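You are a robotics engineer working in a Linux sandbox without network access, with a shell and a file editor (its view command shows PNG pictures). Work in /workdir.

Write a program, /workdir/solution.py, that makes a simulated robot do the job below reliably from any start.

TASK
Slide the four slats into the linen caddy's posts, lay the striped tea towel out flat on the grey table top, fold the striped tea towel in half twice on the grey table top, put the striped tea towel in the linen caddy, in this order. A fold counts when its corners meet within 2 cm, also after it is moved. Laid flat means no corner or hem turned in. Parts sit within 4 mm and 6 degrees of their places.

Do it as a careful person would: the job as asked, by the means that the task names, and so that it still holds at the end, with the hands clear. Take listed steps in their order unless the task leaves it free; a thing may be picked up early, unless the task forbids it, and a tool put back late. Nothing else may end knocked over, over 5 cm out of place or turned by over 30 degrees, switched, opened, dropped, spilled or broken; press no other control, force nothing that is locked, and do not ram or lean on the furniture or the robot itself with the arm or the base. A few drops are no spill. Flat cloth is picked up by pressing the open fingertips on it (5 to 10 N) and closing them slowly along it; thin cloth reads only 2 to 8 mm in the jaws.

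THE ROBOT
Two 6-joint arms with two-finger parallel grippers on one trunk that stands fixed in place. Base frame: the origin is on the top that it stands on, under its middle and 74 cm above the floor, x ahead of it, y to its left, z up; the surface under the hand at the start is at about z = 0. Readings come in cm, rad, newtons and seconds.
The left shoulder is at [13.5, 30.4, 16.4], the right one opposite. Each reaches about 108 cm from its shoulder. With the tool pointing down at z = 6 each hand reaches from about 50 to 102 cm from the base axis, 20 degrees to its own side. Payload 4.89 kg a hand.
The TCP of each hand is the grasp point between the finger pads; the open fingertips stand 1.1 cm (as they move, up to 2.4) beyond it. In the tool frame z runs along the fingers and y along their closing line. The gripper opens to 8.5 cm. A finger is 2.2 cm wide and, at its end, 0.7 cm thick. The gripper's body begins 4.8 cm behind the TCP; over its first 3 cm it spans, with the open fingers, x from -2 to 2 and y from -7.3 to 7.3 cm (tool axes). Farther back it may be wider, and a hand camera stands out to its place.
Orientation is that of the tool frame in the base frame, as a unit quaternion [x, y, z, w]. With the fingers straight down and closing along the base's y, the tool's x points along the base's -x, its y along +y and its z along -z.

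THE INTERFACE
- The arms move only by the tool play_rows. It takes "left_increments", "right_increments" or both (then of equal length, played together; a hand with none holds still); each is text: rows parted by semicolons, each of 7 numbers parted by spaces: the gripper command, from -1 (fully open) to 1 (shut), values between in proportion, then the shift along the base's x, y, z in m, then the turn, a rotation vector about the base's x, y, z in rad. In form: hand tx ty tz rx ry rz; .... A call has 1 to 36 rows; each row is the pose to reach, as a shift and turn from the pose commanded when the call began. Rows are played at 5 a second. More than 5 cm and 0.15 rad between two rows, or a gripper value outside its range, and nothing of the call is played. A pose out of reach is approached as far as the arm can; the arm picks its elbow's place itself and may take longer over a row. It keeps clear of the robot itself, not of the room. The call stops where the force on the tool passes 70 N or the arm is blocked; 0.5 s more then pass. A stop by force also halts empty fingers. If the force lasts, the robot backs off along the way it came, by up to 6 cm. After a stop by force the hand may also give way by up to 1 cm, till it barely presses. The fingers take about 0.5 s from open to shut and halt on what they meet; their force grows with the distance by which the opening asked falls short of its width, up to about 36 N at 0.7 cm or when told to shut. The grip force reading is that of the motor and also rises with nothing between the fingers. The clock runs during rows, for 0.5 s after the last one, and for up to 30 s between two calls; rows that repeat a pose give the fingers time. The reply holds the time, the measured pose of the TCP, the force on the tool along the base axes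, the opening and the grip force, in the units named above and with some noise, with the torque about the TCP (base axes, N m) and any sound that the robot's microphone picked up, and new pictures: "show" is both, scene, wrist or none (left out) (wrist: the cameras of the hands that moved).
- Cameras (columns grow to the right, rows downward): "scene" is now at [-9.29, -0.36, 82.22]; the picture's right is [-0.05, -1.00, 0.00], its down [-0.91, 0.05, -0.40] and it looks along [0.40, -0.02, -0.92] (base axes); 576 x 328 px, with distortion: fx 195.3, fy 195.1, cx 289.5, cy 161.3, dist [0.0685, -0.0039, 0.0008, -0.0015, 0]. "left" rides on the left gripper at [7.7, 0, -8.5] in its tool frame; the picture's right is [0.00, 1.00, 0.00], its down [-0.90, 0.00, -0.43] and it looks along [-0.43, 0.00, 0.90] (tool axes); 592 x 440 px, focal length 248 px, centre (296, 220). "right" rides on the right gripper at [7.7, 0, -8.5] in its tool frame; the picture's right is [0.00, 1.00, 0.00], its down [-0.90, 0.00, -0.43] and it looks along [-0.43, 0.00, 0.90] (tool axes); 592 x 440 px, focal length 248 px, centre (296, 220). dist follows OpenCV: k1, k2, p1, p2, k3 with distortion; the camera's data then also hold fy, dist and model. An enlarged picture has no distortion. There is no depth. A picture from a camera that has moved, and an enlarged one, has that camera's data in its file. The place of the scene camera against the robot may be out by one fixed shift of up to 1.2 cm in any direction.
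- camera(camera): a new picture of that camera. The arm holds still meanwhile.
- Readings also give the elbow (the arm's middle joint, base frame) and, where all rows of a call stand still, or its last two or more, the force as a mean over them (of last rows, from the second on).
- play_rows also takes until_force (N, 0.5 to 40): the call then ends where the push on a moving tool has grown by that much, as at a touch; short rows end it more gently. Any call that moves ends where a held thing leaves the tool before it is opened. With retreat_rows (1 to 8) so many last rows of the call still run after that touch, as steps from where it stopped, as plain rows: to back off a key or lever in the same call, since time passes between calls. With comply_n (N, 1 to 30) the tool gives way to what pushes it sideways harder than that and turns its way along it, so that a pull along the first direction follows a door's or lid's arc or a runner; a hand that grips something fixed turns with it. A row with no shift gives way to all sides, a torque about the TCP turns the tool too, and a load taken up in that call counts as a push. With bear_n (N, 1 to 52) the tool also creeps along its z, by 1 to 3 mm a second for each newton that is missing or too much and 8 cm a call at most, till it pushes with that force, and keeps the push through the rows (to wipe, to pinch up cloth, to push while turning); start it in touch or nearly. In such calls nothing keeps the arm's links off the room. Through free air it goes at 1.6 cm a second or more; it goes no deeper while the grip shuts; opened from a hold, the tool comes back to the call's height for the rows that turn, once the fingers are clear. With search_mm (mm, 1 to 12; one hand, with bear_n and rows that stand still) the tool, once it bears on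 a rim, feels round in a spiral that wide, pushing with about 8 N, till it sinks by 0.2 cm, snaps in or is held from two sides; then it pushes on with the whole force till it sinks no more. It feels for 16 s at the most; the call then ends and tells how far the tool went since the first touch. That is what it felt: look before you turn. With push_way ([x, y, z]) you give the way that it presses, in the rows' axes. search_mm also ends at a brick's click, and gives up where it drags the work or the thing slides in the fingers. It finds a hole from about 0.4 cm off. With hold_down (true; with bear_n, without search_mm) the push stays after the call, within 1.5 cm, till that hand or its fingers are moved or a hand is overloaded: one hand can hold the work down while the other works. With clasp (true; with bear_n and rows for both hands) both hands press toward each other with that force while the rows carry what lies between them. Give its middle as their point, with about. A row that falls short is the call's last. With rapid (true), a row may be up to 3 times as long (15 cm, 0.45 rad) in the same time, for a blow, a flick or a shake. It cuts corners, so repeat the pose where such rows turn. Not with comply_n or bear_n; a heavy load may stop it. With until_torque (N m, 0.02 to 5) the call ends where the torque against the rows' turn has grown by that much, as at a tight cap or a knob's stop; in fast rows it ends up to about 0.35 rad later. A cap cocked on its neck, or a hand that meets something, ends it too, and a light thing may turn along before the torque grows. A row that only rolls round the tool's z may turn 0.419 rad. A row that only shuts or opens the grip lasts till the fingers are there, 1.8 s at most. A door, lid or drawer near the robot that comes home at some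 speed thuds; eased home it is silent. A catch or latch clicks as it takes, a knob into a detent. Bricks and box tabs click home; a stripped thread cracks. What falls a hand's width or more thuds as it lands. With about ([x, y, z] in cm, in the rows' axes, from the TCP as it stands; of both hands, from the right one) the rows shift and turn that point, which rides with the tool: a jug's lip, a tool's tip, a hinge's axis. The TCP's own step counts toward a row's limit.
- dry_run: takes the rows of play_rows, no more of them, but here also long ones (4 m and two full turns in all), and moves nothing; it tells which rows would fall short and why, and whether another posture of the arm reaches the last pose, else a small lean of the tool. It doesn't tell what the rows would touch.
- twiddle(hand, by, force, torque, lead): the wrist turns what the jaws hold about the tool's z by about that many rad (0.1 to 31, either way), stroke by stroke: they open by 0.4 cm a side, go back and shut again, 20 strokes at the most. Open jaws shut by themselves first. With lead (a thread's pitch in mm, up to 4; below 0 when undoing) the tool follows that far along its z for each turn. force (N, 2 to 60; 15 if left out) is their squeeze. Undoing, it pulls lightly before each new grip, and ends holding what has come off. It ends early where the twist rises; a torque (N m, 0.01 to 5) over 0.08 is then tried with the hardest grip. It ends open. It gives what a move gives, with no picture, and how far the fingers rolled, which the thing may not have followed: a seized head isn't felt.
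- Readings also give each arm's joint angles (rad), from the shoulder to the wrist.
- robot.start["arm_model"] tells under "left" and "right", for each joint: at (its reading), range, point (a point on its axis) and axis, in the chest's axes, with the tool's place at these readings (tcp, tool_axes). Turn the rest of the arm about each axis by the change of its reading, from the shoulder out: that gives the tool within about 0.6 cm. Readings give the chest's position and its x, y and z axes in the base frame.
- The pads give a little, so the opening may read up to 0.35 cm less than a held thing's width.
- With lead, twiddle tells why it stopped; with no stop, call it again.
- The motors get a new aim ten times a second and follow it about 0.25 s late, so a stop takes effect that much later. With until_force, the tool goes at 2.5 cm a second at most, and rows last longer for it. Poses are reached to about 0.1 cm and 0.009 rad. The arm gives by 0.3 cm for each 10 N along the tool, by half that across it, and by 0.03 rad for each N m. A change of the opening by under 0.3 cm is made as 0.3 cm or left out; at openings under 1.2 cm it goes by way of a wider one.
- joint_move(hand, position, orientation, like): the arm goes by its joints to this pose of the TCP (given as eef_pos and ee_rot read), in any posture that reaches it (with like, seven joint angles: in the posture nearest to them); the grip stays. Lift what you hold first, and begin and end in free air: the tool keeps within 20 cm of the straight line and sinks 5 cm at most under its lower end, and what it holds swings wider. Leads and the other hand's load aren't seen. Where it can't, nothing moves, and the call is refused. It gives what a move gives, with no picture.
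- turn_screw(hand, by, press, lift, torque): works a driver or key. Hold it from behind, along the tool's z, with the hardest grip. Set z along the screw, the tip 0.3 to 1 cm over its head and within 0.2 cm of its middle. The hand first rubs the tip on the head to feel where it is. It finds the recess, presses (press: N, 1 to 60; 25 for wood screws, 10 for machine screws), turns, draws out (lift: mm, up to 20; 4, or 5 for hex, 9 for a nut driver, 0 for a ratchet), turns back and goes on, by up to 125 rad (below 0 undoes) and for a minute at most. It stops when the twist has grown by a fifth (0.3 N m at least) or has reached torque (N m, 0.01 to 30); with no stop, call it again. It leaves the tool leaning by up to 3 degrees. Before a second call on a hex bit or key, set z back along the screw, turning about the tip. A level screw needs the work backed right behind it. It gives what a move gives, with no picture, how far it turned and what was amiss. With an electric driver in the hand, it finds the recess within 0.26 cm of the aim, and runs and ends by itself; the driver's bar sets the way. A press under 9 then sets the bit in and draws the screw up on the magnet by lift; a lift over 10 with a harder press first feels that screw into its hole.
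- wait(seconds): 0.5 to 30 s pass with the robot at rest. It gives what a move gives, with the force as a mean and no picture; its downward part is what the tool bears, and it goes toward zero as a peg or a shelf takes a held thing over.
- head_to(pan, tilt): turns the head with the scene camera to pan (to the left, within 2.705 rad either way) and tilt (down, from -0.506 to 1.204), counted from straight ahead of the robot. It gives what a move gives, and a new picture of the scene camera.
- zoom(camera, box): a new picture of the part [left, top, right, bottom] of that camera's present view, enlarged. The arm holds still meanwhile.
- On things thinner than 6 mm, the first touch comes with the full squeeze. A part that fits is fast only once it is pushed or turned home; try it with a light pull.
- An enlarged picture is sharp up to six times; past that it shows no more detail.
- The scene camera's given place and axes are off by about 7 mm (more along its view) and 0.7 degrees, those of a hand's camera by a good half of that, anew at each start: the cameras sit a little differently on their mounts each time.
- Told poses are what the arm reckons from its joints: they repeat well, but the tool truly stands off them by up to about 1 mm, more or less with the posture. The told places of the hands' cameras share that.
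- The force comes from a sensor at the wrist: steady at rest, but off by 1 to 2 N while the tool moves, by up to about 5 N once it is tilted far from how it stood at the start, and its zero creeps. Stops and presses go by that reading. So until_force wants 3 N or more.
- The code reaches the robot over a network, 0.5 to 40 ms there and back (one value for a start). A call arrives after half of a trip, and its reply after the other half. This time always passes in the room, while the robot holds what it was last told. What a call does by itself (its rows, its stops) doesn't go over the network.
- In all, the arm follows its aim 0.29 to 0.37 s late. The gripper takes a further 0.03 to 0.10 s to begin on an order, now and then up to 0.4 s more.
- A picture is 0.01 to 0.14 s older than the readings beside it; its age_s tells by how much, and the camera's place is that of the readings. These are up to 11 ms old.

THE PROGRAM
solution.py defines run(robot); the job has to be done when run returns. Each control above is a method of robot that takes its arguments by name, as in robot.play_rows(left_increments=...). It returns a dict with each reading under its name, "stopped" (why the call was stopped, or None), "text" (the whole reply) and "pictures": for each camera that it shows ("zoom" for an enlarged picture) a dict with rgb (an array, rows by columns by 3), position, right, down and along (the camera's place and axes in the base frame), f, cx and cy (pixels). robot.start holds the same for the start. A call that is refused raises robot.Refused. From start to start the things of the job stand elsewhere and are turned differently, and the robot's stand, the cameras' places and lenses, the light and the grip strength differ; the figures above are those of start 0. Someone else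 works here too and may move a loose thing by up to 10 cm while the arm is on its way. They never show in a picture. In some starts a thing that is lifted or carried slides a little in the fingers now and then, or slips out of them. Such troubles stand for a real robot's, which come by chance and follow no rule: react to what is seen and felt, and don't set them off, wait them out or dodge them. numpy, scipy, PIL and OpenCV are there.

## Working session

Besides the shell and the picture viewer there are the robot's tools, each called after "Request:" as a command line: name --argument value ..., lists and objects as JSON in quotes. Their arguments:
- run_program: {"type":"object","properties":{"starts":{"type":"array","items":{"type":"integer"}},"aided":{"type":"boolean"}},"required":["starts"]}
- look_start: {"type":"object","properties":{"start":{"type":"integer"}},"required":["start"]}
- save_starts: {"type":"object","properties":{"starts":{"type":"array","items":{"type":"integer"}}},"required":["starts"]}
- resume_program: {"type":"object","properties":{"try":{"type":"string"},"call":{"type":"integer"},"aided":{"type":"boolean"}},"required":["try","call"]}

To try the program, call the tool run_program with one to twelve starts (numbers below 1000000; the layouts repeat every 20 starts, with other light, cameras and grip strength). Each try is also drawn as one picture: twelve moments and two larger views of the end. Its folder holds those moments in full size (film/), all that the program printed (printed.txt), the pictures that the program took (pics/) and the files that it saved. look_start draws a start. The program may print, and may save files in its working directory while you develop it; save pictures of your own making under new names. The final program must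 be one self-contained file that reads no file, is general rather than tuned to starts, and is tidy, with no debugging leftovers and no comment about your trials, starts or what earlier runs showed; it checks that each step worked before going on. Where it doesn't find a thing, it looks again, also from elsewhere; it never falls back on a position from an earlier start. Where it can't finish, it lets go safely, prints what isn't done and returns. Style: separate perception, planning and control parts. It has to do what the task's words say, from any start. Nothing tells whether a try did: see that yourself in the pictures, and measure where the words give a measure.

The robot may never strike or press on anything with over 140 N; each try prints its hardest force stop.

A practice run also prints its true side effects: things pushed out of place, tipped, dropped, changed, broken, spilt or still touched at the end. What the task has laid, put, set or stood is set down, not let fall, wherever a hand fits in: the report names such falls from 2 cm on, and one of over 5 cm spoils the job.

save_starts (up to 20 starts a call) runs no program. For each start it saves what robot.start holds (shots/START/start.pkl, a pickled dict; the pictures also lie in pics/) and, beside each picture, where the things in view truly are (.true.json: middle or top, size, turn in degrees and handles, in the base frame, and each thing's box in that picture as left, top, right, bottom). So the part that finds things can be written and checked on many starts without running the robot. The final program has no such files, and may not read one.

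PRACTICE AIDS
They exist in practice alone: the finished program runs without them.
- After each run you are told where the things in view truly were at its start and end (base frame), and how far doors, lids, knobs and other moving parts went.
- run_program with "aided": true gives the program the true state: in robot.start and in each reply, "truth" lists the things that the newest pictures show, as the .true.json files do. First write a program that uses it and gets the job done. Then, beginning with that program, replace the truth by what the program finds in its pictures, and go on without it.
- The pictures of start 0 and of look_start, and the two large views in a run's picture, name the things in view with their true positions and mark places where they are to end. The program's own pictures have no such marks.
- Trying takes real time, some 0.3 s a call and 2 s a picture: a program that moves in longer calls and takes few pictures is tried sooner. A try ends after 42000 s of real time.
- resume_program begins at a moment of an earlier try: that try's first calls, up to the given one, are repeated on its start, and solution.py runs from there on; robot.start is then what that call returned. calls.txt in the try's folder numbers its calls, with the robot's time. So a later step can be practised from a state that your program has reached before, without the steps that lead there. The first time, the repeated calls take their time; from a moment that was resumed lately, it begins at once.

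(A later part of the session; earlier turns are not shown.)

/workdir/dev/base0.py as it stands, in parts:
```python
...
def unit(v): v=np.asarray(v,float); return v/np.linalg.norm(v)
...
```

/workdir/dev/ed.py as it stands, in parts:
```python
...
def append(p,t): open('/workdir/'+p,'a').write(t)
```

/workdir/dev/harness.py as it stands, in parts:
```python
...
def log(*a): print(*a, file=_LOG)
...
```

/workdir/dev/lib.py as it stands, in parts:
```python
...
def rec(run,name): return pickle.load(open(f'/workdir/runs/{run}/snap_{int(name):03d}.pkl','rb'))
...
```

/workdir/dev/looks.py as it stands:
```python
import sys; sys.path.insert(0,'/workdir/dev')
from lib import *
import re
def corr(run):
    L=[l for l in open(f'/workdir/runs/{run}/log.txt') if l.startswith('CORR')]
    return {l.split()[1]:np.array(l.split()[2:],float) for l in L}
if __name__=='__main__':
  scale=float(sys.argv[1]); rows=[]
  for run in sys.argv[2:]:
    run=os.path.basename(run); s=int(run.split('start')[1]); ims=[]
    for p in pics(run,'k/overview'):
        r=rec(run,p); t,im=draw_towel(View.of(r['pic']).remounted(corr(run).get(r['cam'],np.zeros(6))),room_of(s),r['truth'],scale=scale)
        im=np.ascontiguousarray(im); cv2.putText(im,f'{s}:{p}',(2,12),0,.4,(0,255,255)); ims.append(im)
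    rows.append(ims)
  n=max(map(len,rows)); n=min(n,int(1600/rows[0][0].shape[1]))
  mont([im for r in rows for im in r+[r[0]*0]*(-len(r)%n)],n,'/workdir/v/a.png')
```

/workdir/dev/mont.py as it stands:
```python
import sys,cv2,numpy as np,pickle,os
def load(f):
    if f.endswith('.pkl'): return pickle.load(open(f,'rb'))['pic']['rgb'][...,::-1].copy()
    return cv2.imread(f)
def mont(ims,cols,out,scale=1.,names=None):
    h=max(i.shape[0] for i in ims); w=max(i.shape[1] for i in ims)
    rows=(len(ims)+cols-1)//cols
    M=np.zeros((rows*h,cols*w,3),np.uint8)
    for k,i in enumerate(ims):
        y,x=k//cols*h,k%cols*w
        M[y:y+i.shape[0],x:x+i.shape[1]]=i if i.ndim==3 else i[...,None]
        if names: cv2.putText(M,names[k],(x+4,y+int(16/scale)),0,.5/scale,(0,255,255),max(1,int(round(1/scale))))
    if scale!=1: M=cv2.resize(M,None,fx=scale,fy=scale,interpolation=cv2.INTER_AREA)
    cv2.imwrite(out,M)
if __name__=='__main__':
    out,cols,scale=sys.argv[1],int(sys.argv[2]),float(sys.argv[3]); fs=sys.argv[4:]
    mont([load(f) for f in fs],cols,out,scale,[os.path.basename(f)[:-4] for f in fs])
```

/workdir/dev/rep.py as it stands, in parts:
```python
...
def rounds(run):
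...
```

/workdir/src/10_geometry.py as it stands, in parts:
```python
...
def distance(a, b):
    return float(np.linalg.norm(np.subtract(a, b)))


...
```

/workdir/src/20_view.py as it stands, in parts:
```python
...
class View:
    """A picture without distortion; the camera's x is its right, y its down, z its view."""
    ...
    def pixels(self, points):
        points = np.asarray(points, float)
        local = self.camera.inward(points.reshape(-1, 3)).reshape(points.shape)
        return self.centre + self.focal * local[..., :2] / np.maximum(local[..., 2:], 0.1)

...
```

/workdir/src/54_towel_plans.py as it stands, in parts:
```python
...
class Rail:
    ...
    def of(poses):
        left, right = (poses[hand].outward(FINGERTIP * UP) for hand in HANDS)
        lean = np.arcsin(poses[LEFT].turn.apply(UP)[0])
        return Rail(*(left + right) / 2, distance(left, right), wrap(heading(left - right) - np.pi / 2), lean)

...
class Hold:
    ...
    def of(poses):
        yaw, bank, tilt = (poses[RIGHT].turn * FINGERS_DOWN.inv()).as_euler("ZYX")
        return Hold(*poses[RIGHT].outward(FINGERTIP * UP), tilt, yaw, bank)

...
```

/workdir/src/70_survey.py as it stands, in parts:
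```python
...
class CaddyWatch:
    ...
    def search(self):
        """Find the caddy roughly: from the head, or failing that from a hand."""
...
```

```bash
cd /workdir && cat dev/rep.py && cat > dev/seq.py <<'EOF'
"""Compact story of each run: looks, actions, setbacks."""
import sys, re, glob, ast
import numpy as np
for run in sorted(glob.glob('/workdir/runs/'+sys.argv[1]+'*')):
    out=[]; last=None; z=None; op=''
    for l in open(run+'/log.txt'):
        m=re.match(r'#(\d+) t=([\d.]+) (\S+)',l)
        if m:
            n,t,who=m.groups()
            for a in ('take_flat','take_hem','take_up','take_out','let_go','fold_lengthwise','fold_across','stow'):
                if a in who and a!=last:
                    if a=='let_go': out.append('!'+op)
                    else: out.append(a.replace('take_','').replace('fold_','').upper())
                    last=a
            ops=re.findall(r'op([\d.]+)',l)
            if ops and 'let_go' not in who: op='/'.join(ops)
        elif l.startswith('#') and 'PIC' in l and '([[' in l:
            c=np.array(ast.literal_eval(l[l.index('([['):])[0]); n=l.split()[0][1:]
        elif l.startswith('TOWEL'):
            a=float(re.search(r'area ([\d.]+)',l).group(1)); s=np.array(re.search(r'size \[([^\]]*)\]',l).group(1).split(),float); u=float(re.search(r'uneven ([\d.]+)',l).group(1))
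            if a>0.9:
                near=c[np.argsort(c[:,0])[:2]]; near=near[np.argsort(-near[:,1])]
                mis=np.abs(s-[30.8,46]*2).max()
                out.append('[#%s %s z%.1f,%.1f]'%(n,'flat' if mis<1.3 and u<1.9 and a>0.96 else 'a%.2f m%.1f u%.1f'%(a,mis,u),*near[:,2]))
            else: out.append('[%.2f]'%a)
            last=None if last!='take_up' else last
        elif l.startswith('SETBACK'): out.append('SB:'+l[8:40].strip())
    print(run[-3:],'t=%s'%t,' '.join(out)); print()
EOF
python3 dev/seq.py 071
```

```text
import glob,re,ast,numpy as np,sys
np.set_printoptions(precision=1,suppress=True,linewidth=200)
def rounds(run):
    R=[];S={};c=None;ob=None;tag=None;tune=None;n=0;looks=0
    for l in open(run+'/log.txt'):
        m=re.search(r'^#(\d+) PIC .*?(\(\[\[.*\))$',l.strip())
        if m:
            c=np.array(ast.literal_eval(m.group(2))[0]); n=int(m.group(1))
            if tag: S[('s_' if 'fold2' in S else '')+tag[0]]=(c,tag[1],n); tag=None
        if l.startswith('TOWEL'): ob=np.array(ast.literal_eval(re.search(r'oblong (\[\[.*?\]\])',l).group(1))); looks+=1
        if l.startswith('TEST {'): S={'tune':ast.literal_eval(l[5:])}; R.append(S); looks=0
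        m=re.match(r'TEST (\w+) \[(.*?)\]',l)
        if m: tag=(m.group(1),np.array(m.group(2).split(),float))
        if l.startswith('STAGE'):
            S[l.split()[1]]=(c,ob,n)
            if 'flat' in l: S['looks']=looks; S['i']=[int(np.argmin(np.linalg.norm(c[:,:2]-o,axis=1))) for o in ob]
    return R
def sp(q): return np.linalg.norm(q[:,None]-q,axis=-1).max()
f=lambda a:' '.join('(%.1f %.1f %.1f)'%tuple(p) for p in np.atleast_2d(a))
if __name__=='__main__':
  for run in sorted(glob.glob('/workdir/runs/'+sys.argv[1]+'*')):
    for S in rounds(run):
        if 'fold1' not in S: print(run[23:],'--'); continue
        i=S['i']; o=run[23:]
        for k in sys.argv[2:]:
            if k=='tune': o+=' '+str(list(S[k].values()))
            elif k=='looks': o+=' looks %d'%S[k]
            elif k not in S: continue
            elif k=='fold1': d=S[k][0][i]; o+=' face%d L%s R%s'%(i[0]%2,f(d[0]-d[1]),f(d[3]-d[2]))
            else:
                q=S[k][0][i]; ref=S[k][1] if S[k][1].ndim==1 else q[0]*[1,1,0]; o+=' |%s#%d %.1f %s'%(k,S[k][2],sp(q),f(q-ref))
        print(o)
140 t=896.6 [0.21] UP [0.41] [0.57] HEM [#205 flat z1.7,1.2] FLAT !0.0/0.22 [#224 flat z0.6,0.8] FLAT !0.0/0.25 [#245 flat z0.5,0.7] UP [0.40] [0.58] HEM [#310 flat z0.7,1.4] FLAT [#340 a1.02 m1.9 u2.5 z2.1,1.2] HEM [#360 flat z1.1,1.3] FLAT [#388 flat z2.1,1.3] LENGTHWISE [0.53] ACROSS [0.51] ACROSS [0.28] STOW [0.26]

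141 t=1151.2 [0.21] UP [0.45] [0.60] HEM [#194 a1.00 m2.3 u1.8 z1.5,1.2] HEM [#217 flat z1.2,0.1] FLAT !0.19/0.0 [#236 flat z0.7,0.1] FLAT [#264 a0.91 m2.3 u1.9 z1.0,0.6] HEM [#285 flat z1.3,0.1] FLAT [#314 a0.95 m2.1 u1.9 z1.8,1.0] HEM [#337 flat z1.3,0.1] FLAT [#364 a0.95 m2.1 u1.9 z1.7,1.2] HEM [#384 flat z1.2,0.8] FLAT [#412 flat z1.0,0.8] LENGTHWISE [0.52] ACROSS [0.49] ACROSS SB:a pose is out of reach !0.23 [0.31] HEM [0.52] HEM [0.76] HEM [#528 flat z0.4,0.5] FLAT !0.0/0.19

142 t=1160.3 [0.21] UP [0.39] [0.58] HEM [#208 a1.02 m1.3 u1.5 z1.3,1.2] HEM [#230 flat z1.3,1.4] FLAT !0.0/0.16 [#249 flat z0.7,1.2] FLAT !0.0/0.16 [#270 a1.01 m1.5 u1.5 z0.3,1.1] UP [0.59] [0.59] HEM [#330 flat z0.8,1.2] FLAT [#357 flat z1.3,1.5] HEM [0.87] HEM [#412 flat z1.2,1.6] FLAT !0.0/0.16 [#431 flat z0.9,1.2] FLAT !0.0/0.2 [#451 a1.00 m1.7 u1.8 z0.9,1.1] UP [0.45] [0.58] HEM [#515 a1.00 m2.0 u1.9 z1.5,1.7] HEM [#536 flat z1.3,1.4] HEM SB:the towel doesn't come to lie fl !3.6/3.64

143 t=732.5 !0.0 [0.21] UP [0.46] [0.58] HEM [#231 flat z1.0,1.3] FLAT [#258 flat z1.1,0.1] LENGTHWISE SB:the towel is not in the fingers !0.25/0.0 [#270 a1.02 m1.6 u1.4 z1.4,0.1] HEM [#290 flat z0.6,1.2] FLAT [#317 flat z0.6,1.1] LENGTHWISE [0.52] ACROSS [0.50] ACROSS [0.28] STOW [0.26]

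144 t=630.8 !0.0 [0.21] UP [0.42] [0.59] HEM [#220 a0.99 m2.6 u1.6 z1.5,1.2] HEM [#241 flat z1.2,0.1] FLAT [#269 flat z1.1,1.2] LENGTHWISE [0.52] ACROSS [0.47] ACROSS [0.26] STOW [0.26]

145 t=1029.3 [0.21] UP [0.49] [0.61] HEM [0.77] HEM [0.84] HEM [#238 a0.99 m6.7 u4.4 z0.8,0.9] UP [0.34] [0.54] [0.41] [0.66] HEM [#346 flat z1.0,1.0] FLAT [#374 a0.98 m1.6 u0.9 z2.2,0.2] HEM [#396 flat z1.0,0.9] FLAT [#423 flat z1.1,1.2] LENGTHWISE [0.53] ACROSS [0.50] ACROSS [0.28] STOW [0.26]

146 t=670.0 [0.21] UP [0.39] [0.56] HEM [0.88] HEM [#217 flat z1.1,0.5] FLAT !0.0/0.16 [#237 flat z0.4,0.4] FLAT [#266 flat z1.0,1.4] LENGTHWISE [0.53] ACROSS [0.50] ACROSS [0.27] STOW [0.26]

147 t=772.8 !0.0 [0.21] UP [0.50] [0.58] HEM [#293 flat z1.7,1.1] FLAT [#321 flat z1.3,1.0] LENGTHWISE SB:stopped in row 1 (right hand): t !0.22/0.0 [#333 flat z1.2,0.3] FLAT [#362 flat z1.3,1.3] LENGTHWISE [0.53] ACROSS [0.50] ACROSS [0.28] STOW [0.26]

148 t=986.2 [0.21] UP [0.45] [0.58] HEM [#198 a0.95 m3.8 u1.4 z2.5,1.2] HEM [0.89] HEM [#244 a0.95 m3.6 u1.3 z1.1,1.4] UP [0.61] [0.58] HEM [0.87] UP [0.45] [0.60] HEM [#361 flat z2.4,0.9] FLAT [#388 flat z0.1,1.3] LENGTHWISE SB:the towel is not in the fingers !0.0/0.17 [#400 flat z0.1,1.5] FLAT [#428 flat z1.7,0.6] LENGTHWISE [0.52] ACROSS [0.47] ACROSS SB:a pose is out of reach !0.32

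149 t=990.6 [0.21] UP [0.53] [0.61] HEM !0.25/0.0 [0.60] UP [0.42] [0.60] HEM [#255 a0.97 m1.8 u2.3 z0.1,0.2] HEM [#277 flat z0.1,0.1] FLAT [#304 a1.01 m3.0 u1.9 z2.7,0.7] HEM !0.25/0.0 [#316 a1.01 m1.1 u2.0 z2.7,0.7] UP [0.56] [0.59] HEM [#376 flat z1.2,0.8] FLAT [#403 flat z1.4,0.1] LENGTHWISE [0.53] ACROSS [0.50] ACROSS [0.27] STOW [0.24]

152 t=659.8 [0.21] UP [0.58] [0.59] HEM [#195 flat z1.7,1.1] FLAT [#223 a0.92 m2.5 u1.0 z0.9,0.3] HEM [#245 flat z1.3,1.2] FLAT [#273 flat z1.7,1.8] LENGTHWISE [0.53] ACROSS [0.50] ACROSS [0.28] STOW [0.26]

154 t=1224.8 !0.0 [0.22] UP [0.46] [0.59] HEM [#269 a0.97 m5.9 u2.6 z2.8,1.3] HEM [#291 flat z1.0,0.1] FLAT !0.0/0.21 [#310 flat z0.9,0.1] UP [0.53] [0.60] HEM [#376 a1.01 m2.0 u1.8 z1.4,0.1] HEM [#398 flat z0.8,0.1] FLAT !0.0/0.23 [#418 a1.03 m2.1 u1.6 z0.5,0.1] UP [0.48] [0.62] HEM [#478 flat z1.3,0.1] FLAT [#506 flat z0.1,1.5] HEM [#527 a1.00 m2.2 u2.1 z0.3,0.1] HEM [#549 a1.02 m1.4 u1.1 z0.5,0.1] HEM !0.08/0.23 [0.34] UP [0.40]
```

```bash
cd /workdir && cat dev/t24.py; cat dev/t30.py; cat dev/y9.py; ls runs | awk -F_ '{print $1}' | uniq | tail -12 | tr '\n' ' '; ls runs/071_start141 | head -50 | tr '\n' ' '
```

```text
import sys; sys.path.insert(0,'/workdir/dev')
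from lib import *
ims=[];names=[]
for a in sys.argv[1:]:
    run,p=a.split(':'); r=rec(run,p); v=View.of(r['pic'])
    c=np.array([t['own_corners'] for t in r['truth'] if 'own_corners' in t][0])
    for k in range(4):
        q=v.pixels(c[k]+3*unit(c.mean(0)-c[k])); h=int(7*v.focal/distance(v.camera.place,c[k]))
        im=cv2.getRectSubPix(np.ascontiguousarray(v.rgb[...,::-1]),(2*h,2*h),tuple(map(float,q)))
        ims.append(cv2.resize(im,(190,190),interpolation=cv2.INTER_CUBIC)); names.append('%s:%s z%.1f'%(run.split('start')[1],p,c[k,2]))
mont(ims,8,'/workdir/v/a.png',1,names)
import sys; sys.path.insert(0,'/workdir/dev')
from looks import *
from rep import rounds,sp,f
ims=[];names=[]
for run in sorted(glob.glob('/workdir/runs/'+sys.argv[1]+'*')):
    b=os.path.basename(run)
    for S in rounds(run):
        if sys.argv[-1] not in S: continue
        for k in sys.argv[2:]:
            r=rec(b,S[k][2]); 
            if k in('fold1','fold2','stowed'):
                m=S[k][1].mean(0); g=Grid((m[0]-15,m[1]-15),(m[0]+15,m[1]+15),30/190) if k!='fold1' else Grid((m[0]-26,m[1]-26),(m[0]+26,m[1]+26),52/190)
                im=View.of(r['pic']).remounted(corr(b).get(r['cam'],np.zeros(6))).from_above(g,.5)[0][::-1,::-1,::-1].astype(np.uint8).copy()
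            else: im=cv2.resize(r['pic']['rgb'][...,::-1],(190,190),interpolation=cv2.INTER_AREA)
            ims.append(im); names.append(run[-3:]+k+' %.1f'%sp(S[k][0]))
mont(ims,8//len(sys.argv[2:])*len(sys.argv[2:]),'/workdir/v/a.png',1,names)
T0 = time.time()
class TooSlow(Exception): pass
def go(robot):
    arms, cams, watch, f = begin(robot)
    rng = np.random.default_rng(seed()); pick = lambda *a: a[rng.integers(len(a))]
    arms.grip(HANDS, 2.2)
    watch.search(); watch.calibrate(RIGHT)
    for h in HANDS: log('CORR', h, *cams.corrections[h])
    log('CADDY', *watch.caddy.pose.place, watch.caddy.pose.yaw)
    fetch = f.fetch
    def timed(*a):
        if time.time() - T0 > 50 * 60: raise TooSlow()
        return fetch(*a)
    f.fetch = timed
    while True:
        try:
            f.turnovers = 0
            t = f.spread()
            last = time.time() - T0 > 38 * 60
            TUNE.update(depth=pick(0.5, 0.9, 1.3), anchor=pick(0.0, 1.0), lean=pick(0.25, 0.55), z=pick(1.0, 1.7), open=pick(1.4, 2.4), reach=2.9 + 4.74 * (not last))
            log('TEST', TUNE); stage('flat')
            c = true_corners(SPY[0]); i = [int(np.argmin(np.linalg.norm(c[:, :2] - o, axis=1))) for o in t.oblong()]
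            s = f.fold_lengthwise(t); stage('fold1')
            if last:
                t = f.fold_across(s); stage('fold2')
                return
            c = true_corners(SPY[0])[i]
            f.take_hem({h: replace(t.squared(k), place=c[k, :2] - 0.4 * t.squared(k).edge) for h, k in zip(HANDS, FAR_HEM)})
            f.lay_out()
        except Setback as e:
            print('ROUND FAILED', e); log('SETBACK', e); f.let_go()
        except TooSlow:
            return
060 061 062 063 064 065 066 067 068 069 070 071 calls.txt film film.png log.txt pics printed.txt snap_003.pkl snap_006.pkl snap_009.pkl snap_012.pkl snap_015.pkl snap_018.pkl snap_021.pkl snap_024.pkl snap_027.pkl snap_030.pkl snap_032.pkl snap_035.pkl snap_038.pkl snap_041.pkl snap_043.pkl snap_050.pkl snap_063.pkl snap_064.pkl snap_066.pkl snap_073.pkl snap_086.pkl snap_087.pkl snap_089.pkl snap_096.pkl snap_109.pkl snap_110.pkl snap_112.pkl snap_119.pkl snap_132.pkl snap_135.pkl snap_148.pkl snap_173.pkl snap_194.pkl snap_217.pkl snap_236.pkl snap_264.pkl snap_285.pkl snap_314.pkl snap_337.pkl snap_364.pkl snap_384.pkl snap_412.pkl snap_418.pkl snap_424.pkl 
```

```bash
cd /workdir && cat > dev/t43.py <<'EOF'
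"""near-corner close-ups: run:pic ..."""
import sys; sys.path.insert(0,'/workdir/dev')
from lib import *
ims=[];names=[]
for a in sys.argv[2:]:
    s,p=a.split(':'); run=sys.argv[1]+'_start'+s; r=rec(run,p); v=View.of(r['pic'])
    c=np.array([t['own_corners'] for t in r['truth'] if 'own_corners' in t][0])
    near=np.argsort(c[:,0])[:2]; near=near[np.argsort(-c[near,1])]
    for k in near:
        q=v.pixels(c[k]+3*unit(c.mean(0)-c[k])); h=int(6.5*v.focal/distance(v.camera.place,c[k]))
        im=cv2.getRectSubPix(np.ascontiguousarray(v.rgb[...,::-1]),(2*h,2*h),tuple(map(float,q)))
        im=np.clip((im.astype(float)-90)*1.6,0,255).astype(np.uint8)
        ims.append(cv2.resize(im,(190,190),interpolation=cv2.INTER_CUBIC)); names.append('%s:%s z%.1f'%(s,p,c[k,2]))
mont(ims,8,'/workdir/v/a.png',1,names)
EOF
python3 dev/t43.py 071 140:388 141:412 143:317 144:269 145:423 146:266 147:362 148:428 149:403 152:273 141:217 154:291 142:230 142:412 145:346 144:241
```

```text
(no output)
```

View /workdir/v/a.png

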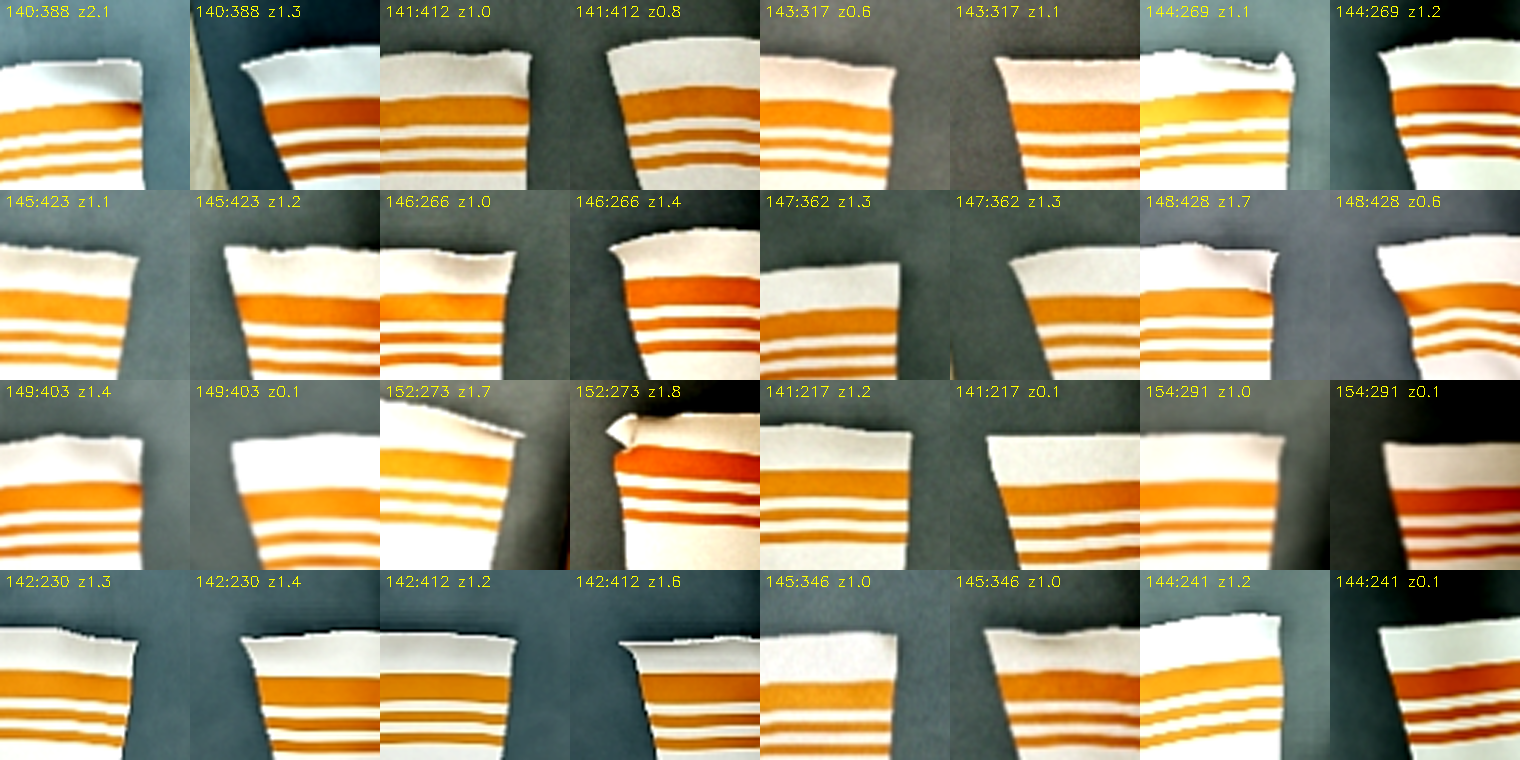

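```bash
cd /workdir && ls old; for d in old/src_v*; do echo "=== $d"; awk '/def fold_lengthwise/{p=1} p&&/def fold_across/{exit} p' $d/74_towel.py 2>/dev/null | cut -c1-170 | head -22; done | head -150
```

```text
src_v1
src_v2
src_v3
src_v4
src_v5
src_v6
src_v7
src_v8
=== old/src_v1
=== old/src_v2
    def fold_lengthwise(self, towel):
        """Lift the towel by its middle line and lay it down with its right end over the table's right edge."""
        arms, hands, room = self.arms, self.hands, self.room
        crease = crease_rail(towel)
        hands.pinch(crease.poses(), CREASE_OPENING)
        hands.check(HANDS)
        hands.carry(replace(crease, z=18.0, span=crease.span - 0.4))
        beyond = hanging_rail(room, hands.tighten(0.4), 18.0)
        hands.carry(beyond)
        arms.rest()
        laid = Rail(room.far - 25.0, room.right - TUNE['overhang'] + TOWEL_LONG / 2 + 0.2, 0.6, beyond.span)
        hands.carry(replace(beyond, x=beyond.x - 2.0, z=6.0), replace(beyond, x=room.far - 10.0, z=2.0),
                    replace(laid, x=laid.x + 5.0, z=1.0), laid, step=2.0)
        hands.stroke_off(3.0, 5.0)
        return self.look()

    def corner_at_edge(self, x):
        """The corners that hang over the table's right edge at about this x, as the right hand sees them."""
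        self.arms.rest()
        view = self.cameras.look(RIGHT, block((x - 6.0, self.room.right + 2.0), (13.0, 10.0), 0.0))
        return overhanging_corner(view, self.room, x)

=== old/src_v3
    def fold_lengthwise(self, towel):
        """Lift the towel by its middle line and lay it down with its right end over the table's right edge."""
        arms, hands, room = self.arms, self.hands, self.room
        crease = crease_rail(towel)
        hands.pinch(crease.poses(), CREASE_OPENING)
        hands.check(HANDS)
        hands.carry(replace(crease, z=18.0, span=crease.span - 0.4))
        beyond = hanging_rail(room, hands.tighten(0.4), 18.0)
        hands.carry(beyond)
        arms.rest()
        laid = Rail(room.far - 25.0, room.right - TUNE['overhang'] + TOWEL_LONG / 2 + 0.2, 0.6, beyond.span)
        hands.carry(replace(beyond, x=beyond.x - 2.0, z=6.0), replace(beyond, x=room.far - 10.0, z=2.0),
                    replace(laid, x=laid.x + 5.0, z=1.0), laid, step=2.0)
        hands.stroke_off(3.0, 5.0, 0.85)
        return self.look()

    def take_overhang(self, x):
        """Take what hangs over the table's right edge by its faces; returns how deep it is in the jaws."""
        arms, edge = self.arms, self.room.right
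        arms.travel(Hold(x, edge - 10.0, 11.0, 0.75).poses(), width=4.5)
        arms.rest()
        view = self.cameras.look(RIGHT, block((x - 2.0, edge), (12.0, 6.0), -4.0))
=== old/src_v4
    def fold_lengthwise(self, towel):
        """Lift the towel by its middle line and draw it over the far edge onto the table."""
        arms, hands, room = self.arms, self.hands, self.room
        crease = crease_rail(towel)
        hands.pinch(crease.poses(), CREASE_OPENING)
        hands.check(HANDS)
        hands.carry(replace(crease, z=18.0, span=crease.span - 0.4))
        beyond = hanging_rail(room, hands.tighten(0.4), 18.0)
        hands.carry(beyond)
        arms.rest()
        hands.carry(replace(beyond, x=beyond.x - 2.0, z=6.0), replace(beyond, x=room.far - 10.0, z=2.0),
                    replace(beyond, x=room.far - 25.0, z=0.6), step=2.0)
        hands.stroke_off(3.0, 5.0, 0.85)
        return self.look()

=== old/src_v5
    def fold_lengthwise(self, towel):
        """Lift the towel by its middle line and draw it over the far edge onto the table."""
        arms, hands, room = self.arms, self.hands, self.room
        crease = crease_rail(towel)
        hands.pinch(crease.poses(), CREASE_OPENING)
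        hands.check(HANDS)
        hands.carry(replace(crease, z=18.0, span=crease.span - 0.4))
        beyond = hanging_rail(room, hands.tighten(0.4), 18.0)
        hands.carry(beyond)
        arms.rest()
        hands.carry(replace(beyond, x=beyond.x - 2.0, z=6.0), replace(beyond, x=room.far - 10.0, z=2.0),
                    replace(beyond, x=room.far - 25.0, z=0.6, lean=0.0), step=2.0)
        hands.stroke_off(3.0, 5.0, 0.85)
        return self.look()

=== old/src_v6
    def fold_lengthwise(self, towel):
        """Lift the towel by its middle line and draw it over the far edge onto the table."""
        arms, hands, room = self.arms, self.hands, self.room
        crease = crease_rail(towel)
        hands.pinch(crease.poses())
        hands.carry(replace(crease, z=18.0, span=crease.span - 0.4))
        peek('hang')
        taut = hands.tighten(0.4)
        for slack in (0.0, 0.5, 1.5, -0.3, TUNE['slack']):
            hands.carry(replace(crease, z=18.0, span=taut - slack))
            peek('hang%d' % (10 * slack + 10))
        beyond = hanging_rail(room, taut - TUNE['slack'], 18.0)
        hands.carry(beyond)
        arms.rest()
        hands.carry(replace(beyond, x=beyond.x - 2.0, z=6.0), replace(beyond, x=room.far - 10.0, z=2.0),
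                    replace(beyond, x=room.far - 25.0, z=0.6, lean=0.0), step=2.0)
        hands.stroke_off(3.0, 5.0, 0.85)
        return self.look()

=== old/src_v7
    def fold_lengthwise(self, towel):
        """Lift the towel by its middle line and draw it over the far edge onto the table."""
        arms, hands, room = self.arms, self.hands, self.room
        crease = crease_rail(towel)
        hands.pinch(crease.poses(), CREASE_OPENING)
        hands.check(HANDS)
        hands.carry(replace(crease, z=18.0, span=crease.span - 0.4))
        beyond = hanging_rail(room, hands.tighten(0.4), 18.0)
        hands.carry(beyond)
        arms.rest()
        hands.carry(replace(beyond, x=beyond.x - 2.0, z=6.0), replace(beyond, x=room.far - 10.0, z=2.0),
                    replace(beyond, x=room.far - 25.0, z=0.6, lean=0.0), step=2.0)
        hands.stroke_off(3.0, 5.0, 0.85)
        return self.look()

=== old/src_v8
    def fold_lengthwise(self, towel):
        """Lift the towel by its middle line and draw it over the far edge onto the table."""
        arms, hands, room = self.arms, self.hands, self.room
        crease = crease_rail(towel)
        hands.pinch(crease.poses(), CREASE_OPENING)
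        hands.check(HANDS)
        hands.carry(replace(crease, z=18.0, span=crease.span - 0.4))
        beyond = hanging_rail(room, hands.tighten(0.4), 18.0)
        hands.carry(beyond)
        arms.rest()
        hands.carry(replace(beyond, x=beyond.x - 2.0, z=6.0), replace(beyond, x=room.far - 10.0, z=2.0),
                    replace(beyond, x=room.far - 25.0, z=0.6, lean=0.0), step=2.0)
        hands.stroke_off(3.0, 5.0, 0.85)
        return self.look()
```

```bash
cd /workdir && cat > dev/t44.py <<'EOF'
import sys; sys.path.insert(0,'/workdir/dev')
from rep import *
for run in sorted(glob.glob('/workdir/runs/'+sys.argv[1]+'*')):
    for S in rounds(run):
        if 'flat' not in S or 'fold1' not in S or 'pinched' not in S: continue
        i=S['i']; a=S['flat'][0][i]; d=S['fold1'][0][i]; p=S['pinched'][0][i]
        print(run[-3:],[round(v,2) for k,v in S['tune'].items() if k not in('aside','stow_aside','over')],'z',a[[0,3],2],'pz',p[[0,3],2],'pdx',(p-a)[[0,3],0],'L',(d[0]-d[1])[:2],'R',(d[3]-d[2])[:2],'z',d[[0,3],2])
EOF
for r in 066 067 068 069; do echo $r; grep -h -m1 "TEST {" runs/${r}_start*/log.txt | head -1; python3 dev/t44.py $r | head -40; done 2>&1 | cut -c1-150
```

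```text
066
067
TEST {'aside': 5.4, 'over': 1.5, 'stow_aside': 3.0, 'low': 1.3, 'wide': 3.9}
068
TEST {'aside': 4.7, 'stow_aside': 3.9, 'over': 1.5, 'z': 1.2, 'lean': 0.5, 'depth': 1.2, 'anchor': 1.0, 'reach': 2.9, 'open': 2.0}
121 [1.2, 0.5, 1.2, 1.0, 2.9, 2.0] z [0.7 0.4] pz [3.7 1.9] pdx [3.  2.5] L [0.3 0.3] R [1.6 1.2] z [0.2 1.4]
069
TEST {'aside': 4.7, 'stow_aside': 3.9, 'over': 1.5, 'z': 1.0, 'lean': 0.25, 'depth': 0.5, 'anchor': 1.0, 'reach': 7.640000000000001, 'open': 2.4}
120 [1.0, 0.25, 0.5, 1.0, 7.64, 2.4] z [0.7 1.2] pz [2.9 3.5] pdx [1.5 1.9] L [-5.4 -0.2] R [-4.4  0.2] z [1.5 0.3]
120 [1.7, 0.25, 0.9, 1.0, 7.64, 2.4] z [0.8 0.1] pz [2.6 3. ] pdx [2.7 0.8] L [-3.6 -1. ] R [-6.1  0.2] z [0.3 1.5]
120 [1.0, 0.55, 0.9, 0.0, 7.64, 2.4] z [0.5 1.3] pz [4.1 3.3] pdx [0.9 0.5] L [-3.7 -1.4] R [-5.2 -1.3] z [1.  0.1]
121 [1.0, 0.25, 0.5, 1.0, 7.64, 1.4] z [1.3 1.1] pz [3.4 3.3] pdx [2.1 1.9] L [-5.6  0.4] R [-4.4  0.3] z [0.3 0.3]
121 [1.0, 0.55, 1.3, 1.0, 7.64, 2.4] z [1.2 0.1] pz [3.5 2. ] pdx [2.8 1. ] L [-4.7 -1. ] R [-5.4 -0.6] z [0.9 1.4]
121 [1.0, 0.25, 1.3, 1.0, 7.64, 2.4] z [1.5 0.8] pz [3.5 2.5] pdx [2.8 3. ] L [-5.5  0.4] R [-1.5  1.1] z [0.3 0.8]
121 [1.0, 0.25, 0.9, 0.0, 2.9, 1.4] z [1.6 0.8] pz [3.5 3. ] pdx [0.8 0.7] L [-1.  0.] R [0.  0.5] z [0.7 0.7]
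122 [1.0, 0.25, 1.3, 1.0, 7.64, 2.4] z [1.5 0.8] pz [2.9 2.9] pdx [2.9 2.5] L [-6.5  0. ] R [-4.7  0.7] z [0.2 0.3]
122 [1.0, 0.25, 0.9, 0.0, 7.64, 2.4] z [1.3 1.6] pz [3.1 4. ] pdx [0.4 0.5] L [-4.   0.2] R [-3.5  1.1] z [0.2 0.3]
122 [1.7, 0.25, 0.5, 1.0, 7.64, 1.4] z [1.3 0.9] pz [3.6 3.2] pdx [1.9 2.2] L [-5.4 -0.2] R [-4.2  0.2] z [0.3 0.7]
122 [1.7, 0.25, 0.9, 0.0, 2.9, 2.4] z [0.5 0.1] pz [1.9 1.8] pdx [0.8 0.7] L [ 2.  -1.4] R [-1.4  0.1] z [1.2 2.1]
123 [1.0, 0.55, 0.5, 1.0, 7.64, 2.4] z [1.1 1.2] pz [3.8 3.4] pdx [2.2 1.8] L [-5.9 -0.3] R [-5.1 -0.1] z [0.3 0.3]
123 [1.7, 0.25, 0.9, 1.0, 7.64, 1.4] z [1.4 0.1] pz [3.3 0.1] pdx [ 2.1 -0.7] L [-2.8 -4. ] R [-29.9   9. ] z [2.1 0.1]
124 [1.7, 0.55, 1.3, 1.0, 7.64, 2.4] z [1.  0.1] pz [2.6 2. ] pdx [3.  3.1] L [-4.8 -0.4] R [-5.3  0.3] z [0.3 1.8]
124 [1.7, 0.55, 1.3, 0.0, 7.64, 2.4] z [1.2 1.1] pz [3.7 3.1] pdx [1.5 0.8] L [-5.1  0.1] R [-4.1  0.2] z [0.3 0.3]
124 [1.0, 0.25, 1.3, 1.0, 7.64, 2.4] z [0.7 0.1] pz [2.8 2.6] pdx [3.5 0.8] L [-3.9 -1. ] R [-8.2  0.2] z [0.8 2.9]
124 [1.7, 0.25, 0.9, 0.0, 7.64, 1.4] z [1.2 1. ] pz [3.4 3.3] pdx [1.  0.4] L [-5.   0.3] R [-4.   0.2] z [0.3 0.4]
124 [1.0, 0.25, 1.3, 1.0, 7.64, 2.4] z [0.9 0.1] pz [2.8 1.4] pdx [3.4 2.2] L [-3.9  0.3] R [-5.2  0.5] z [0.9 1.9]
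124 [1.7, 0.55, 0.9, 1.0, 2.9, 2.4] z [1.3 1.1] pz [3.3 3.3] pdx [3.  1.9] L [-1.4  0. ] R [-1.  0.] z [1.  0.6]
125 [1.0, 0.25, 0.9, 1.0, 7.64, 1.4] z [0.7 1.1] pz [3.7 3.2] pdx [2.6 2.3] L [-0.6 -2.4] R [-3.8 -1.2] z [0.3 0.5]
125 [1.7, 0.25, 0.9, 1.0, 7.64, 1.4] z [1.4 1.2] pz [3.7 3.3] pdx [2.5 2.3] L [-5.4  0. ] R [-4.  -0.1] z [0.3 0.5]
125 [1.7, 0.25, 0.5, 1.0, 7.64, 2.4] z [1.4 1.5] pz [3.3 3.6] pdx [1.8 1.8] L [-5.4  0.4] R [-4.9  0.2] z [0.4 0.4]
125 [1.7, 0.25, 1.3, 0.0, 2.9, 1.4] z [0.6 1.2] pz [2.2 3. ] pdx [1.2 0.8] L [ 0.3 -1.7] R [-0.1 -0.4] z [1.2 0.5]
126 [1.7, 0.55, 1.3, 1.0, 7.64, 1.4] z [1.1 0.1] pz [4.4 1.9] pdx [3.  2.6] L [-9.2 -1.2] R [-7.9  0.2] z [2.2 0.8]
126 [1.0, 0.25, 1.3, 1.0, 7.64, 1.4] z [0.2 1.1] pz [2.  3.2] pdx [3.4 2.5] L [-4.8 -0.6] R [-3.3 -0.1] z [2.1 0.3]
126 [1.0, 0.25, 0.5, 0.0, 2.9, 1.4] z [1.4 1.4] pz [2.8 3.5] pdx [-0.1  0. ] L [ 1.4 -0.3] R [-0.4  0.3] z [0.1 0.4]
127 [1.0, 0.55, 0.9, 0.0, 7.64, 1.4] z [1.3 0.1] pz [3.3 0.1] pdx [ 0.4 -0.8] L [-6.2 -1. ] R [-22.3   3.6] z [0.4 0.5]
127 [1.7, 0.55, 0.5, 1.0, 7.64, 1.4] z [1.4 0.9] pz [3.9 3.3] pdx [1.7 1.9] L [-5.4 -0.4] R [-4.6  0.1] z [0.3 0.5]
130 [1.0, 0.25, 1.3, 0.0, 7.64, 2.4] z [1.3 0.1] pz [3.3 1.9] pdx [0.7 1.3] L [-4.4  0.6] R [-4.   0.8] z [0.2 1.8]
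130 [1.7, 0.25, 0.5, 1.0, 7.64, 2.4] z [1.2 0.9] pz [3.4 3.4] pdx [2.2 2.1] L [-5.6 -0.2] R [-4.6 -0.1] z [0.3 0.5]
130 [1.7, 0.25, 1.3, 0.0, 2.9, 2.4] z [1.3 1.2] pz [2.2 3. ] pdx [1.4 0.8] L [ 1.1 -0.1] R [2.4 0.1] z [0.7 0.8]
131 [1.7, 0.25, 0.9, 1.0, 7.64, 2.4] z [1.6 1.1] pz [3.1 3.2] pdx [2.6 2. ] L [-2.8 -0.6] R [-3.6 -0.4] z [0.8 0.2]
131 [1.7, 0.25, 1.3, 1.0, 7.64, 2.4] z [1.5 1.4] pz [3.3 2.7] pdx [2.3 2.6] L [-4.5 -0.1] R [-2.7 -0.1] z [0.7 0.5]
132 [1.7, 0.25, 1.3, 0.0, 7.64, 1.4] z [0.4 1. ] pz [3.  4.3] pdx [1.1 1.1] L [-4.8  0.8] R [-2.2  1.7] z [0.7 0.4]
132 [1.0, 0.55, 1.3, 1.0, 7.64, 2.4] z [1.8 1.7] pz [3.9 2.6] pdx [2.8 2.6] L [-6.1  0.2] R [-5.3 -0.3] z [0.9 0.2]
132 [1.0, 0.55, 1.3, 1.0, 7.64, 1.4] z [0.1 1.1] pz [2.1 3.5] pdx [2.8 2.6] L [-3.9 -1.1] R [-4.5  0.1] z [1.6 0.3]
132 [1.7, 0.25, 0.9, 1.0, 7.64, 1.4] z [0.1 0.9] pz [2.4 3.3] pdx [2.7 1.9] L [-1.9 -2.1] R [-4.3 -0.6] z [1.8 0.3]
```

```bash
cd /workdir && cat > dev/t45.py <<'EOF'
"""per corner: curl history across HEM flips"""
import sys, re, glob, ast, numpy as np
rows=[]
for run in sorted(sum([glob.glob('/workdir/runs/%s*'%r) for r in sys.argv[1:]],[])):
    hist={}; acts=set(); prev=None; ops={}; F={}
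    for l in open(run+'/log.txt'):
        m=re.match(r'#(\d+) t=([\d.]+) (\S+)',l)
        if m:
            who=m.group(3)
            for a in ('take_flat','take_hem','take_up','let_go','fold_','stow','take_corner','uncurl'):
                if a in who: acts.add(a)
            if 'tighten' in who:
                for h,o in re.findall(r'\| (\w) .*?op([\d.]+)',l): ops[h]=float(o)
        elif l.startswith('#') and 'PIC' in l and '([[' in l:
            c=np.array(ast.literal_eval(l[l.index('([['):])[0]); n=l.split()[0][1:]
        elif l.startswith('TOWEL'):
            a=float(re.search(r'area ([\d.]+)',l).group(1))
            near=np.argsort(c[:,0])[:2]; near=near[np.argsort(-c[near,1])]
            if a>0.93 and 'take_hem' in acts and not acts&{'let_go','take_up','fold_','take_corner'} and prev is not None:
                for h,k in zip('lr',near): rows.append((run[-12:],n,h,k,prev[0],hist.get(k,-1),prev[1][k,2],ops.get(h,0),c[k,2]))
            if a>0.5:
                if acts&{'take_hem','take_flat','take_up'} and 'let_go' not in acts:
                    pass
                for k in near: hist[k]=c[k,2] if a>0.9 else -2
            prev=(a,c); acts=set()
import collections
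G=collections.defaultdict(list)
for r in rows:
    state='part' if r[4]<0.9 else 'virgin' if r[5]<0 else 'wasup' if r[5]>=0.85 else 'wasflat'
    G[state,r[2]].append(r[8]); G['corner%d'%r[3],r[2]].append(r[8]); G['op%.1f'%r[7],''].append(r[8])
for k in sorted(G):
    z=np.array(G[k]); print(k,len(z),'up %.2f'%np.mean((z>=0.85)&(z<1.9)),'flat %.2f'%np.mean(z<0.35),'high %.2f'%np.mean(z>=1.9))
EOF
python3 dev/t45.py 060 061 062 063 064 065 066 067 068 069 071
```

```text
('corner0', 'l') 10 up 0.30 flat 0.60 high 0.00
('corner0', 'r') 97 up 0.90 flat 0.03 high 0.04
('corner1', 'l') 16 up 0.69 flat 0.19 high 0.06
('corner1', 'r') 87 up 0.40 flat 0.46 high 0.06
('corner2', 'l') 87 up 0.72 flat 0.16 high 0.01
('corner2', 'r') 16 up 0.56 flat 0.25 high 0.06
('corner3', 'l') 97 up 0.61 flat 0.15 high 0.10
('corner3', 'r') 10 up 0.30 flat 0.40 high 0.10
('op0.1', '') 17 up 0.06 flat 0.76 high 0.00
('op0.2', '') 304 up 0.62 flat 0.23 high 0.05
('op0.3', '') 90 up 0.83 flat 0.06 high 0.04
('op0.4', '') 2 up 0.00 flat 0.00 high 1.00
('op1.0', '') 1 up 0.00 flat 1.00 high 0.00
('op1.1', '') 6 up 0.67 flat 0.17 high 0.17
('part', 'l') 101 up 0.50 flat 0.22 high 0.12
('part', 'r') 101 up 0.64 flat 0.25 high 0.05
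('virgin', 'l') 35 up 0.71 flat 0.26 high 0.00
('virgin', 'r') 35 up 0.40 flat 0.49 high 0.03
('wasflat', 'l') 51 up 0.82 flat 0.10 high 0.00
('wasflat', 'r') 48 up 0.67 flat 0.17 high 0.08
('wasup', 'l') 23 up 0.83 flat 0.09 high 0.00
('wasup', 'r') 26 up 0.88 flat 0.04 high 0.04
```

```bash
cd /workdir && for s in 141 148; do grep -n -B7 -A2 "SETBACK a pose" runs/071_start$s/log.txt | grep -v peek | sed 's/ T\[[^]]*\]//g' | cut -c1-330; done; grep -B6 "SETBACK stopped" runs/071_start147/log.txt | sed 's/ T\[[^]]*\]//g' | cut -c1-330; cat src/00_head.py | sed -n 15,55p
```

```text
489-#434 t=898.0 go/fold_across/scoop | r [60.55, -73.24, 0.73] y0.1 F[-1.8, 2.3, 0.0] op2.43 
490-#435 t=899.1 go/fold_across/scoop/grip | r [60.54, -73.18, 0.95] y-0.0 F[-1.4, 2.9, 6.1] op0.27 
491-TEST gripped [ 60.54 -70.81   0.33] 0.27
493-#437 t=907.0 go/fold_across/carry/lead/complete | r [60.68, -44.57, 18.23] y-0.3 F[0.5, -0.1, 0.3] op0.23 
494-#438 t=911.1 go/fold_across/carry/lead/complete | r [60.77, -34.62, 11.69] y-0.2 F[2.1, 1.3, 0.9] op0.23 
495-  NOTE right hand out of reach, approached as far as the arm can: row 17 (row 17: the arm would meet the robot's body; short by 0.4 cm and 0.017 rad)
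496:SETBACK a pose is out of reach
497-#439 t=912.4 go/let_go/grip | l [48.29, 53.94, 30.0] y-0.7 F[1.2, -0.7, 0.4] op3.65 
498-#440 t=913.3 go/let_go/travel/move/complete | l [48.29, 53.94, 30.0] y-0.7 F[0.8, -0.4, 0.5] op3.65 
519-#450 t=968.8 go/fold_across/scoop | r [60.55, -73.37, 0.85] y0.0 F[-1.6, -1.2, 1.8] op2.45 
520-#451 t=969.9 go/fold_across/scoop/grip | r [60.56, -73.35, 0.92] y0.0 F[-1.2, 0.1, 4.9] op0.32 
521-TEST gripped [ 60.56 -70.99   0.27] 0.32
523-#453 t=977.9 go/fold_across/carry/lead/complete | r [60.65, -45.78, 18.26] y0.2 F[1.3, 0.2, 0.1] op0.32 
524-#454 t=982.0 go/fold_across/carry/lead/complete | r [60.69, -36.16, 11.72] y-0.1 F[1.8, -1.0, 0.6] op0.32 
525-  NOTE right hand out of reach, approached as far as the arm can: row 17 (row 17: the arm would meet the robot's body; short by 0.3 cm and 0.017 rad)
526:SETBACK a pose is out of reach
527-#455 t=983.3 go/let_go/grip | l [48.25, 53.84, 30.03] y0.6 F[0.8, 0.1, 1.3] op3.6 
528-#456 t=984.2 go/let_go/travel/move/complete | l [48.25, 53.83, 30.02] y0.6 F[0.7, 0.0, 1.3] op3.6 
STAGE flat 321
#322 t=521.0 go/fold_lengthwise/pinch/travel/move/complete | l [28.85, -22.46, 3.95] y-92.5 F[-0.5, -0.1, 0.1] op3.6 | r [26.71, -64.36, 3.94] y87.1 F[0.8, 0.2, -0.3] op3.6 
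#323 t=523.0 go/fold_lengthwise/pinch/close/gather/touch/push | l [28.88, -22.45, 2.52] y-92.5 F[-0.1, 0.1, 1.4] op3.6 STOP stopped in row 7 (left hand): the force on the tool changed by as much as was asked; the c
#324 t=525.0 go/fold_lengthwise/pinch/close/gather/touch/push | r [26.7, -64.39, 2.45] y87.1 F[0.6, 0.2, 1.4] op3.64 STOP stopped in row 7 (right hand): the force on the tool changed by as much as was asked; the 
#325 t=526.8 go/fold_lengthwise/pinch/close/gather | l [30.62, -22.54, 2.61] y-92.4 F[-1.3, -0.3, 3.3] op0.32 | r [28.53, -64.39, 2.55] y87.1 F[-0.6, -0.7, 3.1] op0.0 
#326 t=527.7 engthwise/pinch/close/gather/shift/move/complete | l [30.66, -22.56, 4.48] y-92.4 F[-0.5, -0.3, -0.2] op0.22 | r [28.51, -64.39, 4.39] y87.1 F[0.6, -0.2, -0.2] op0.0 STOP stopped in row 1 (right hand): the held thing left the tool; the commanded pose is now the
  ! pinch SETBACK stopped in row 1 (right hand): the held thing left the tool; the commanded pose is now the measured one
SETBACK stopped in row 1 (right hand): the held thing left the tool; the commanded pose is now the measured one
from scipy.spatial.transform import Rotation

LEFT, RIGHT = "left", "right"
HANDS = (LEFT, RIGHT)
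OTHER = {LEFT: RIGHT, RIGHT: LEFT}
UP = np.array([0.0, 0.0, 1.0])

# The arms.
SIDE = {LEFT: 1.0, RIGHT: -1.0}
ARM_BASE = {LEFT: np.array([6.0, 42.0]), RIGHT: np.array([6.0, -42.0])}
ARM_LENGTH = 80.0
WRIST_OFFSET = 13.5
WRIST_RANGE = 2.9
LEAST_REACH = 28.0

# The gripper and its camera, in the tool frame.
FINGERS_DOWN = Rotation.from_quat([0.0, 1.0, 0.0, 0.0])
FULL_OPENING = 8.5
TOOL_LENGTH = 21.0
FINGERTIP = 2.45
FINGER_HALF_WIDTH = 1.1
CAMERA_PLACE = np.array([7.7, 0.0, -8.5])
CAMERA_AXES = np.array([[0.0, 1.0, 0.0], [-0.9028, 0.0, -0.43], [-0.43, 0.0, 0.9028]])
CLEAR_SIGHT = np.array([-0.15, 0.0, 0.9887])

# The caddy (x along its long side) and its slats.
CADDY_HALF = np.array([14.75, 11.75])
CADDY_FLOOR = 0.8
POST_TOP = 6.4
POST_PLACE = np.array([13.97, 10.97])
POST_HALF = 0.78
SLOT_HALF = 0.37
SLOT_DEPTH = 1.0
LONG_SLAT, SHORT_SLAT = 25.9, 19.9
SLAT_HEIGHT = 5.0
SLAT_THICKNESS = 0.6
SLAT_TOP = CADDY_FLOOR + SLAT_HEIGHT
EDGE_RADIUS = 0.03

# The towel; its stripes run along the long hems.
TOWEL_LONG, TOWEL_SHORT = 46.0, 30.8
```

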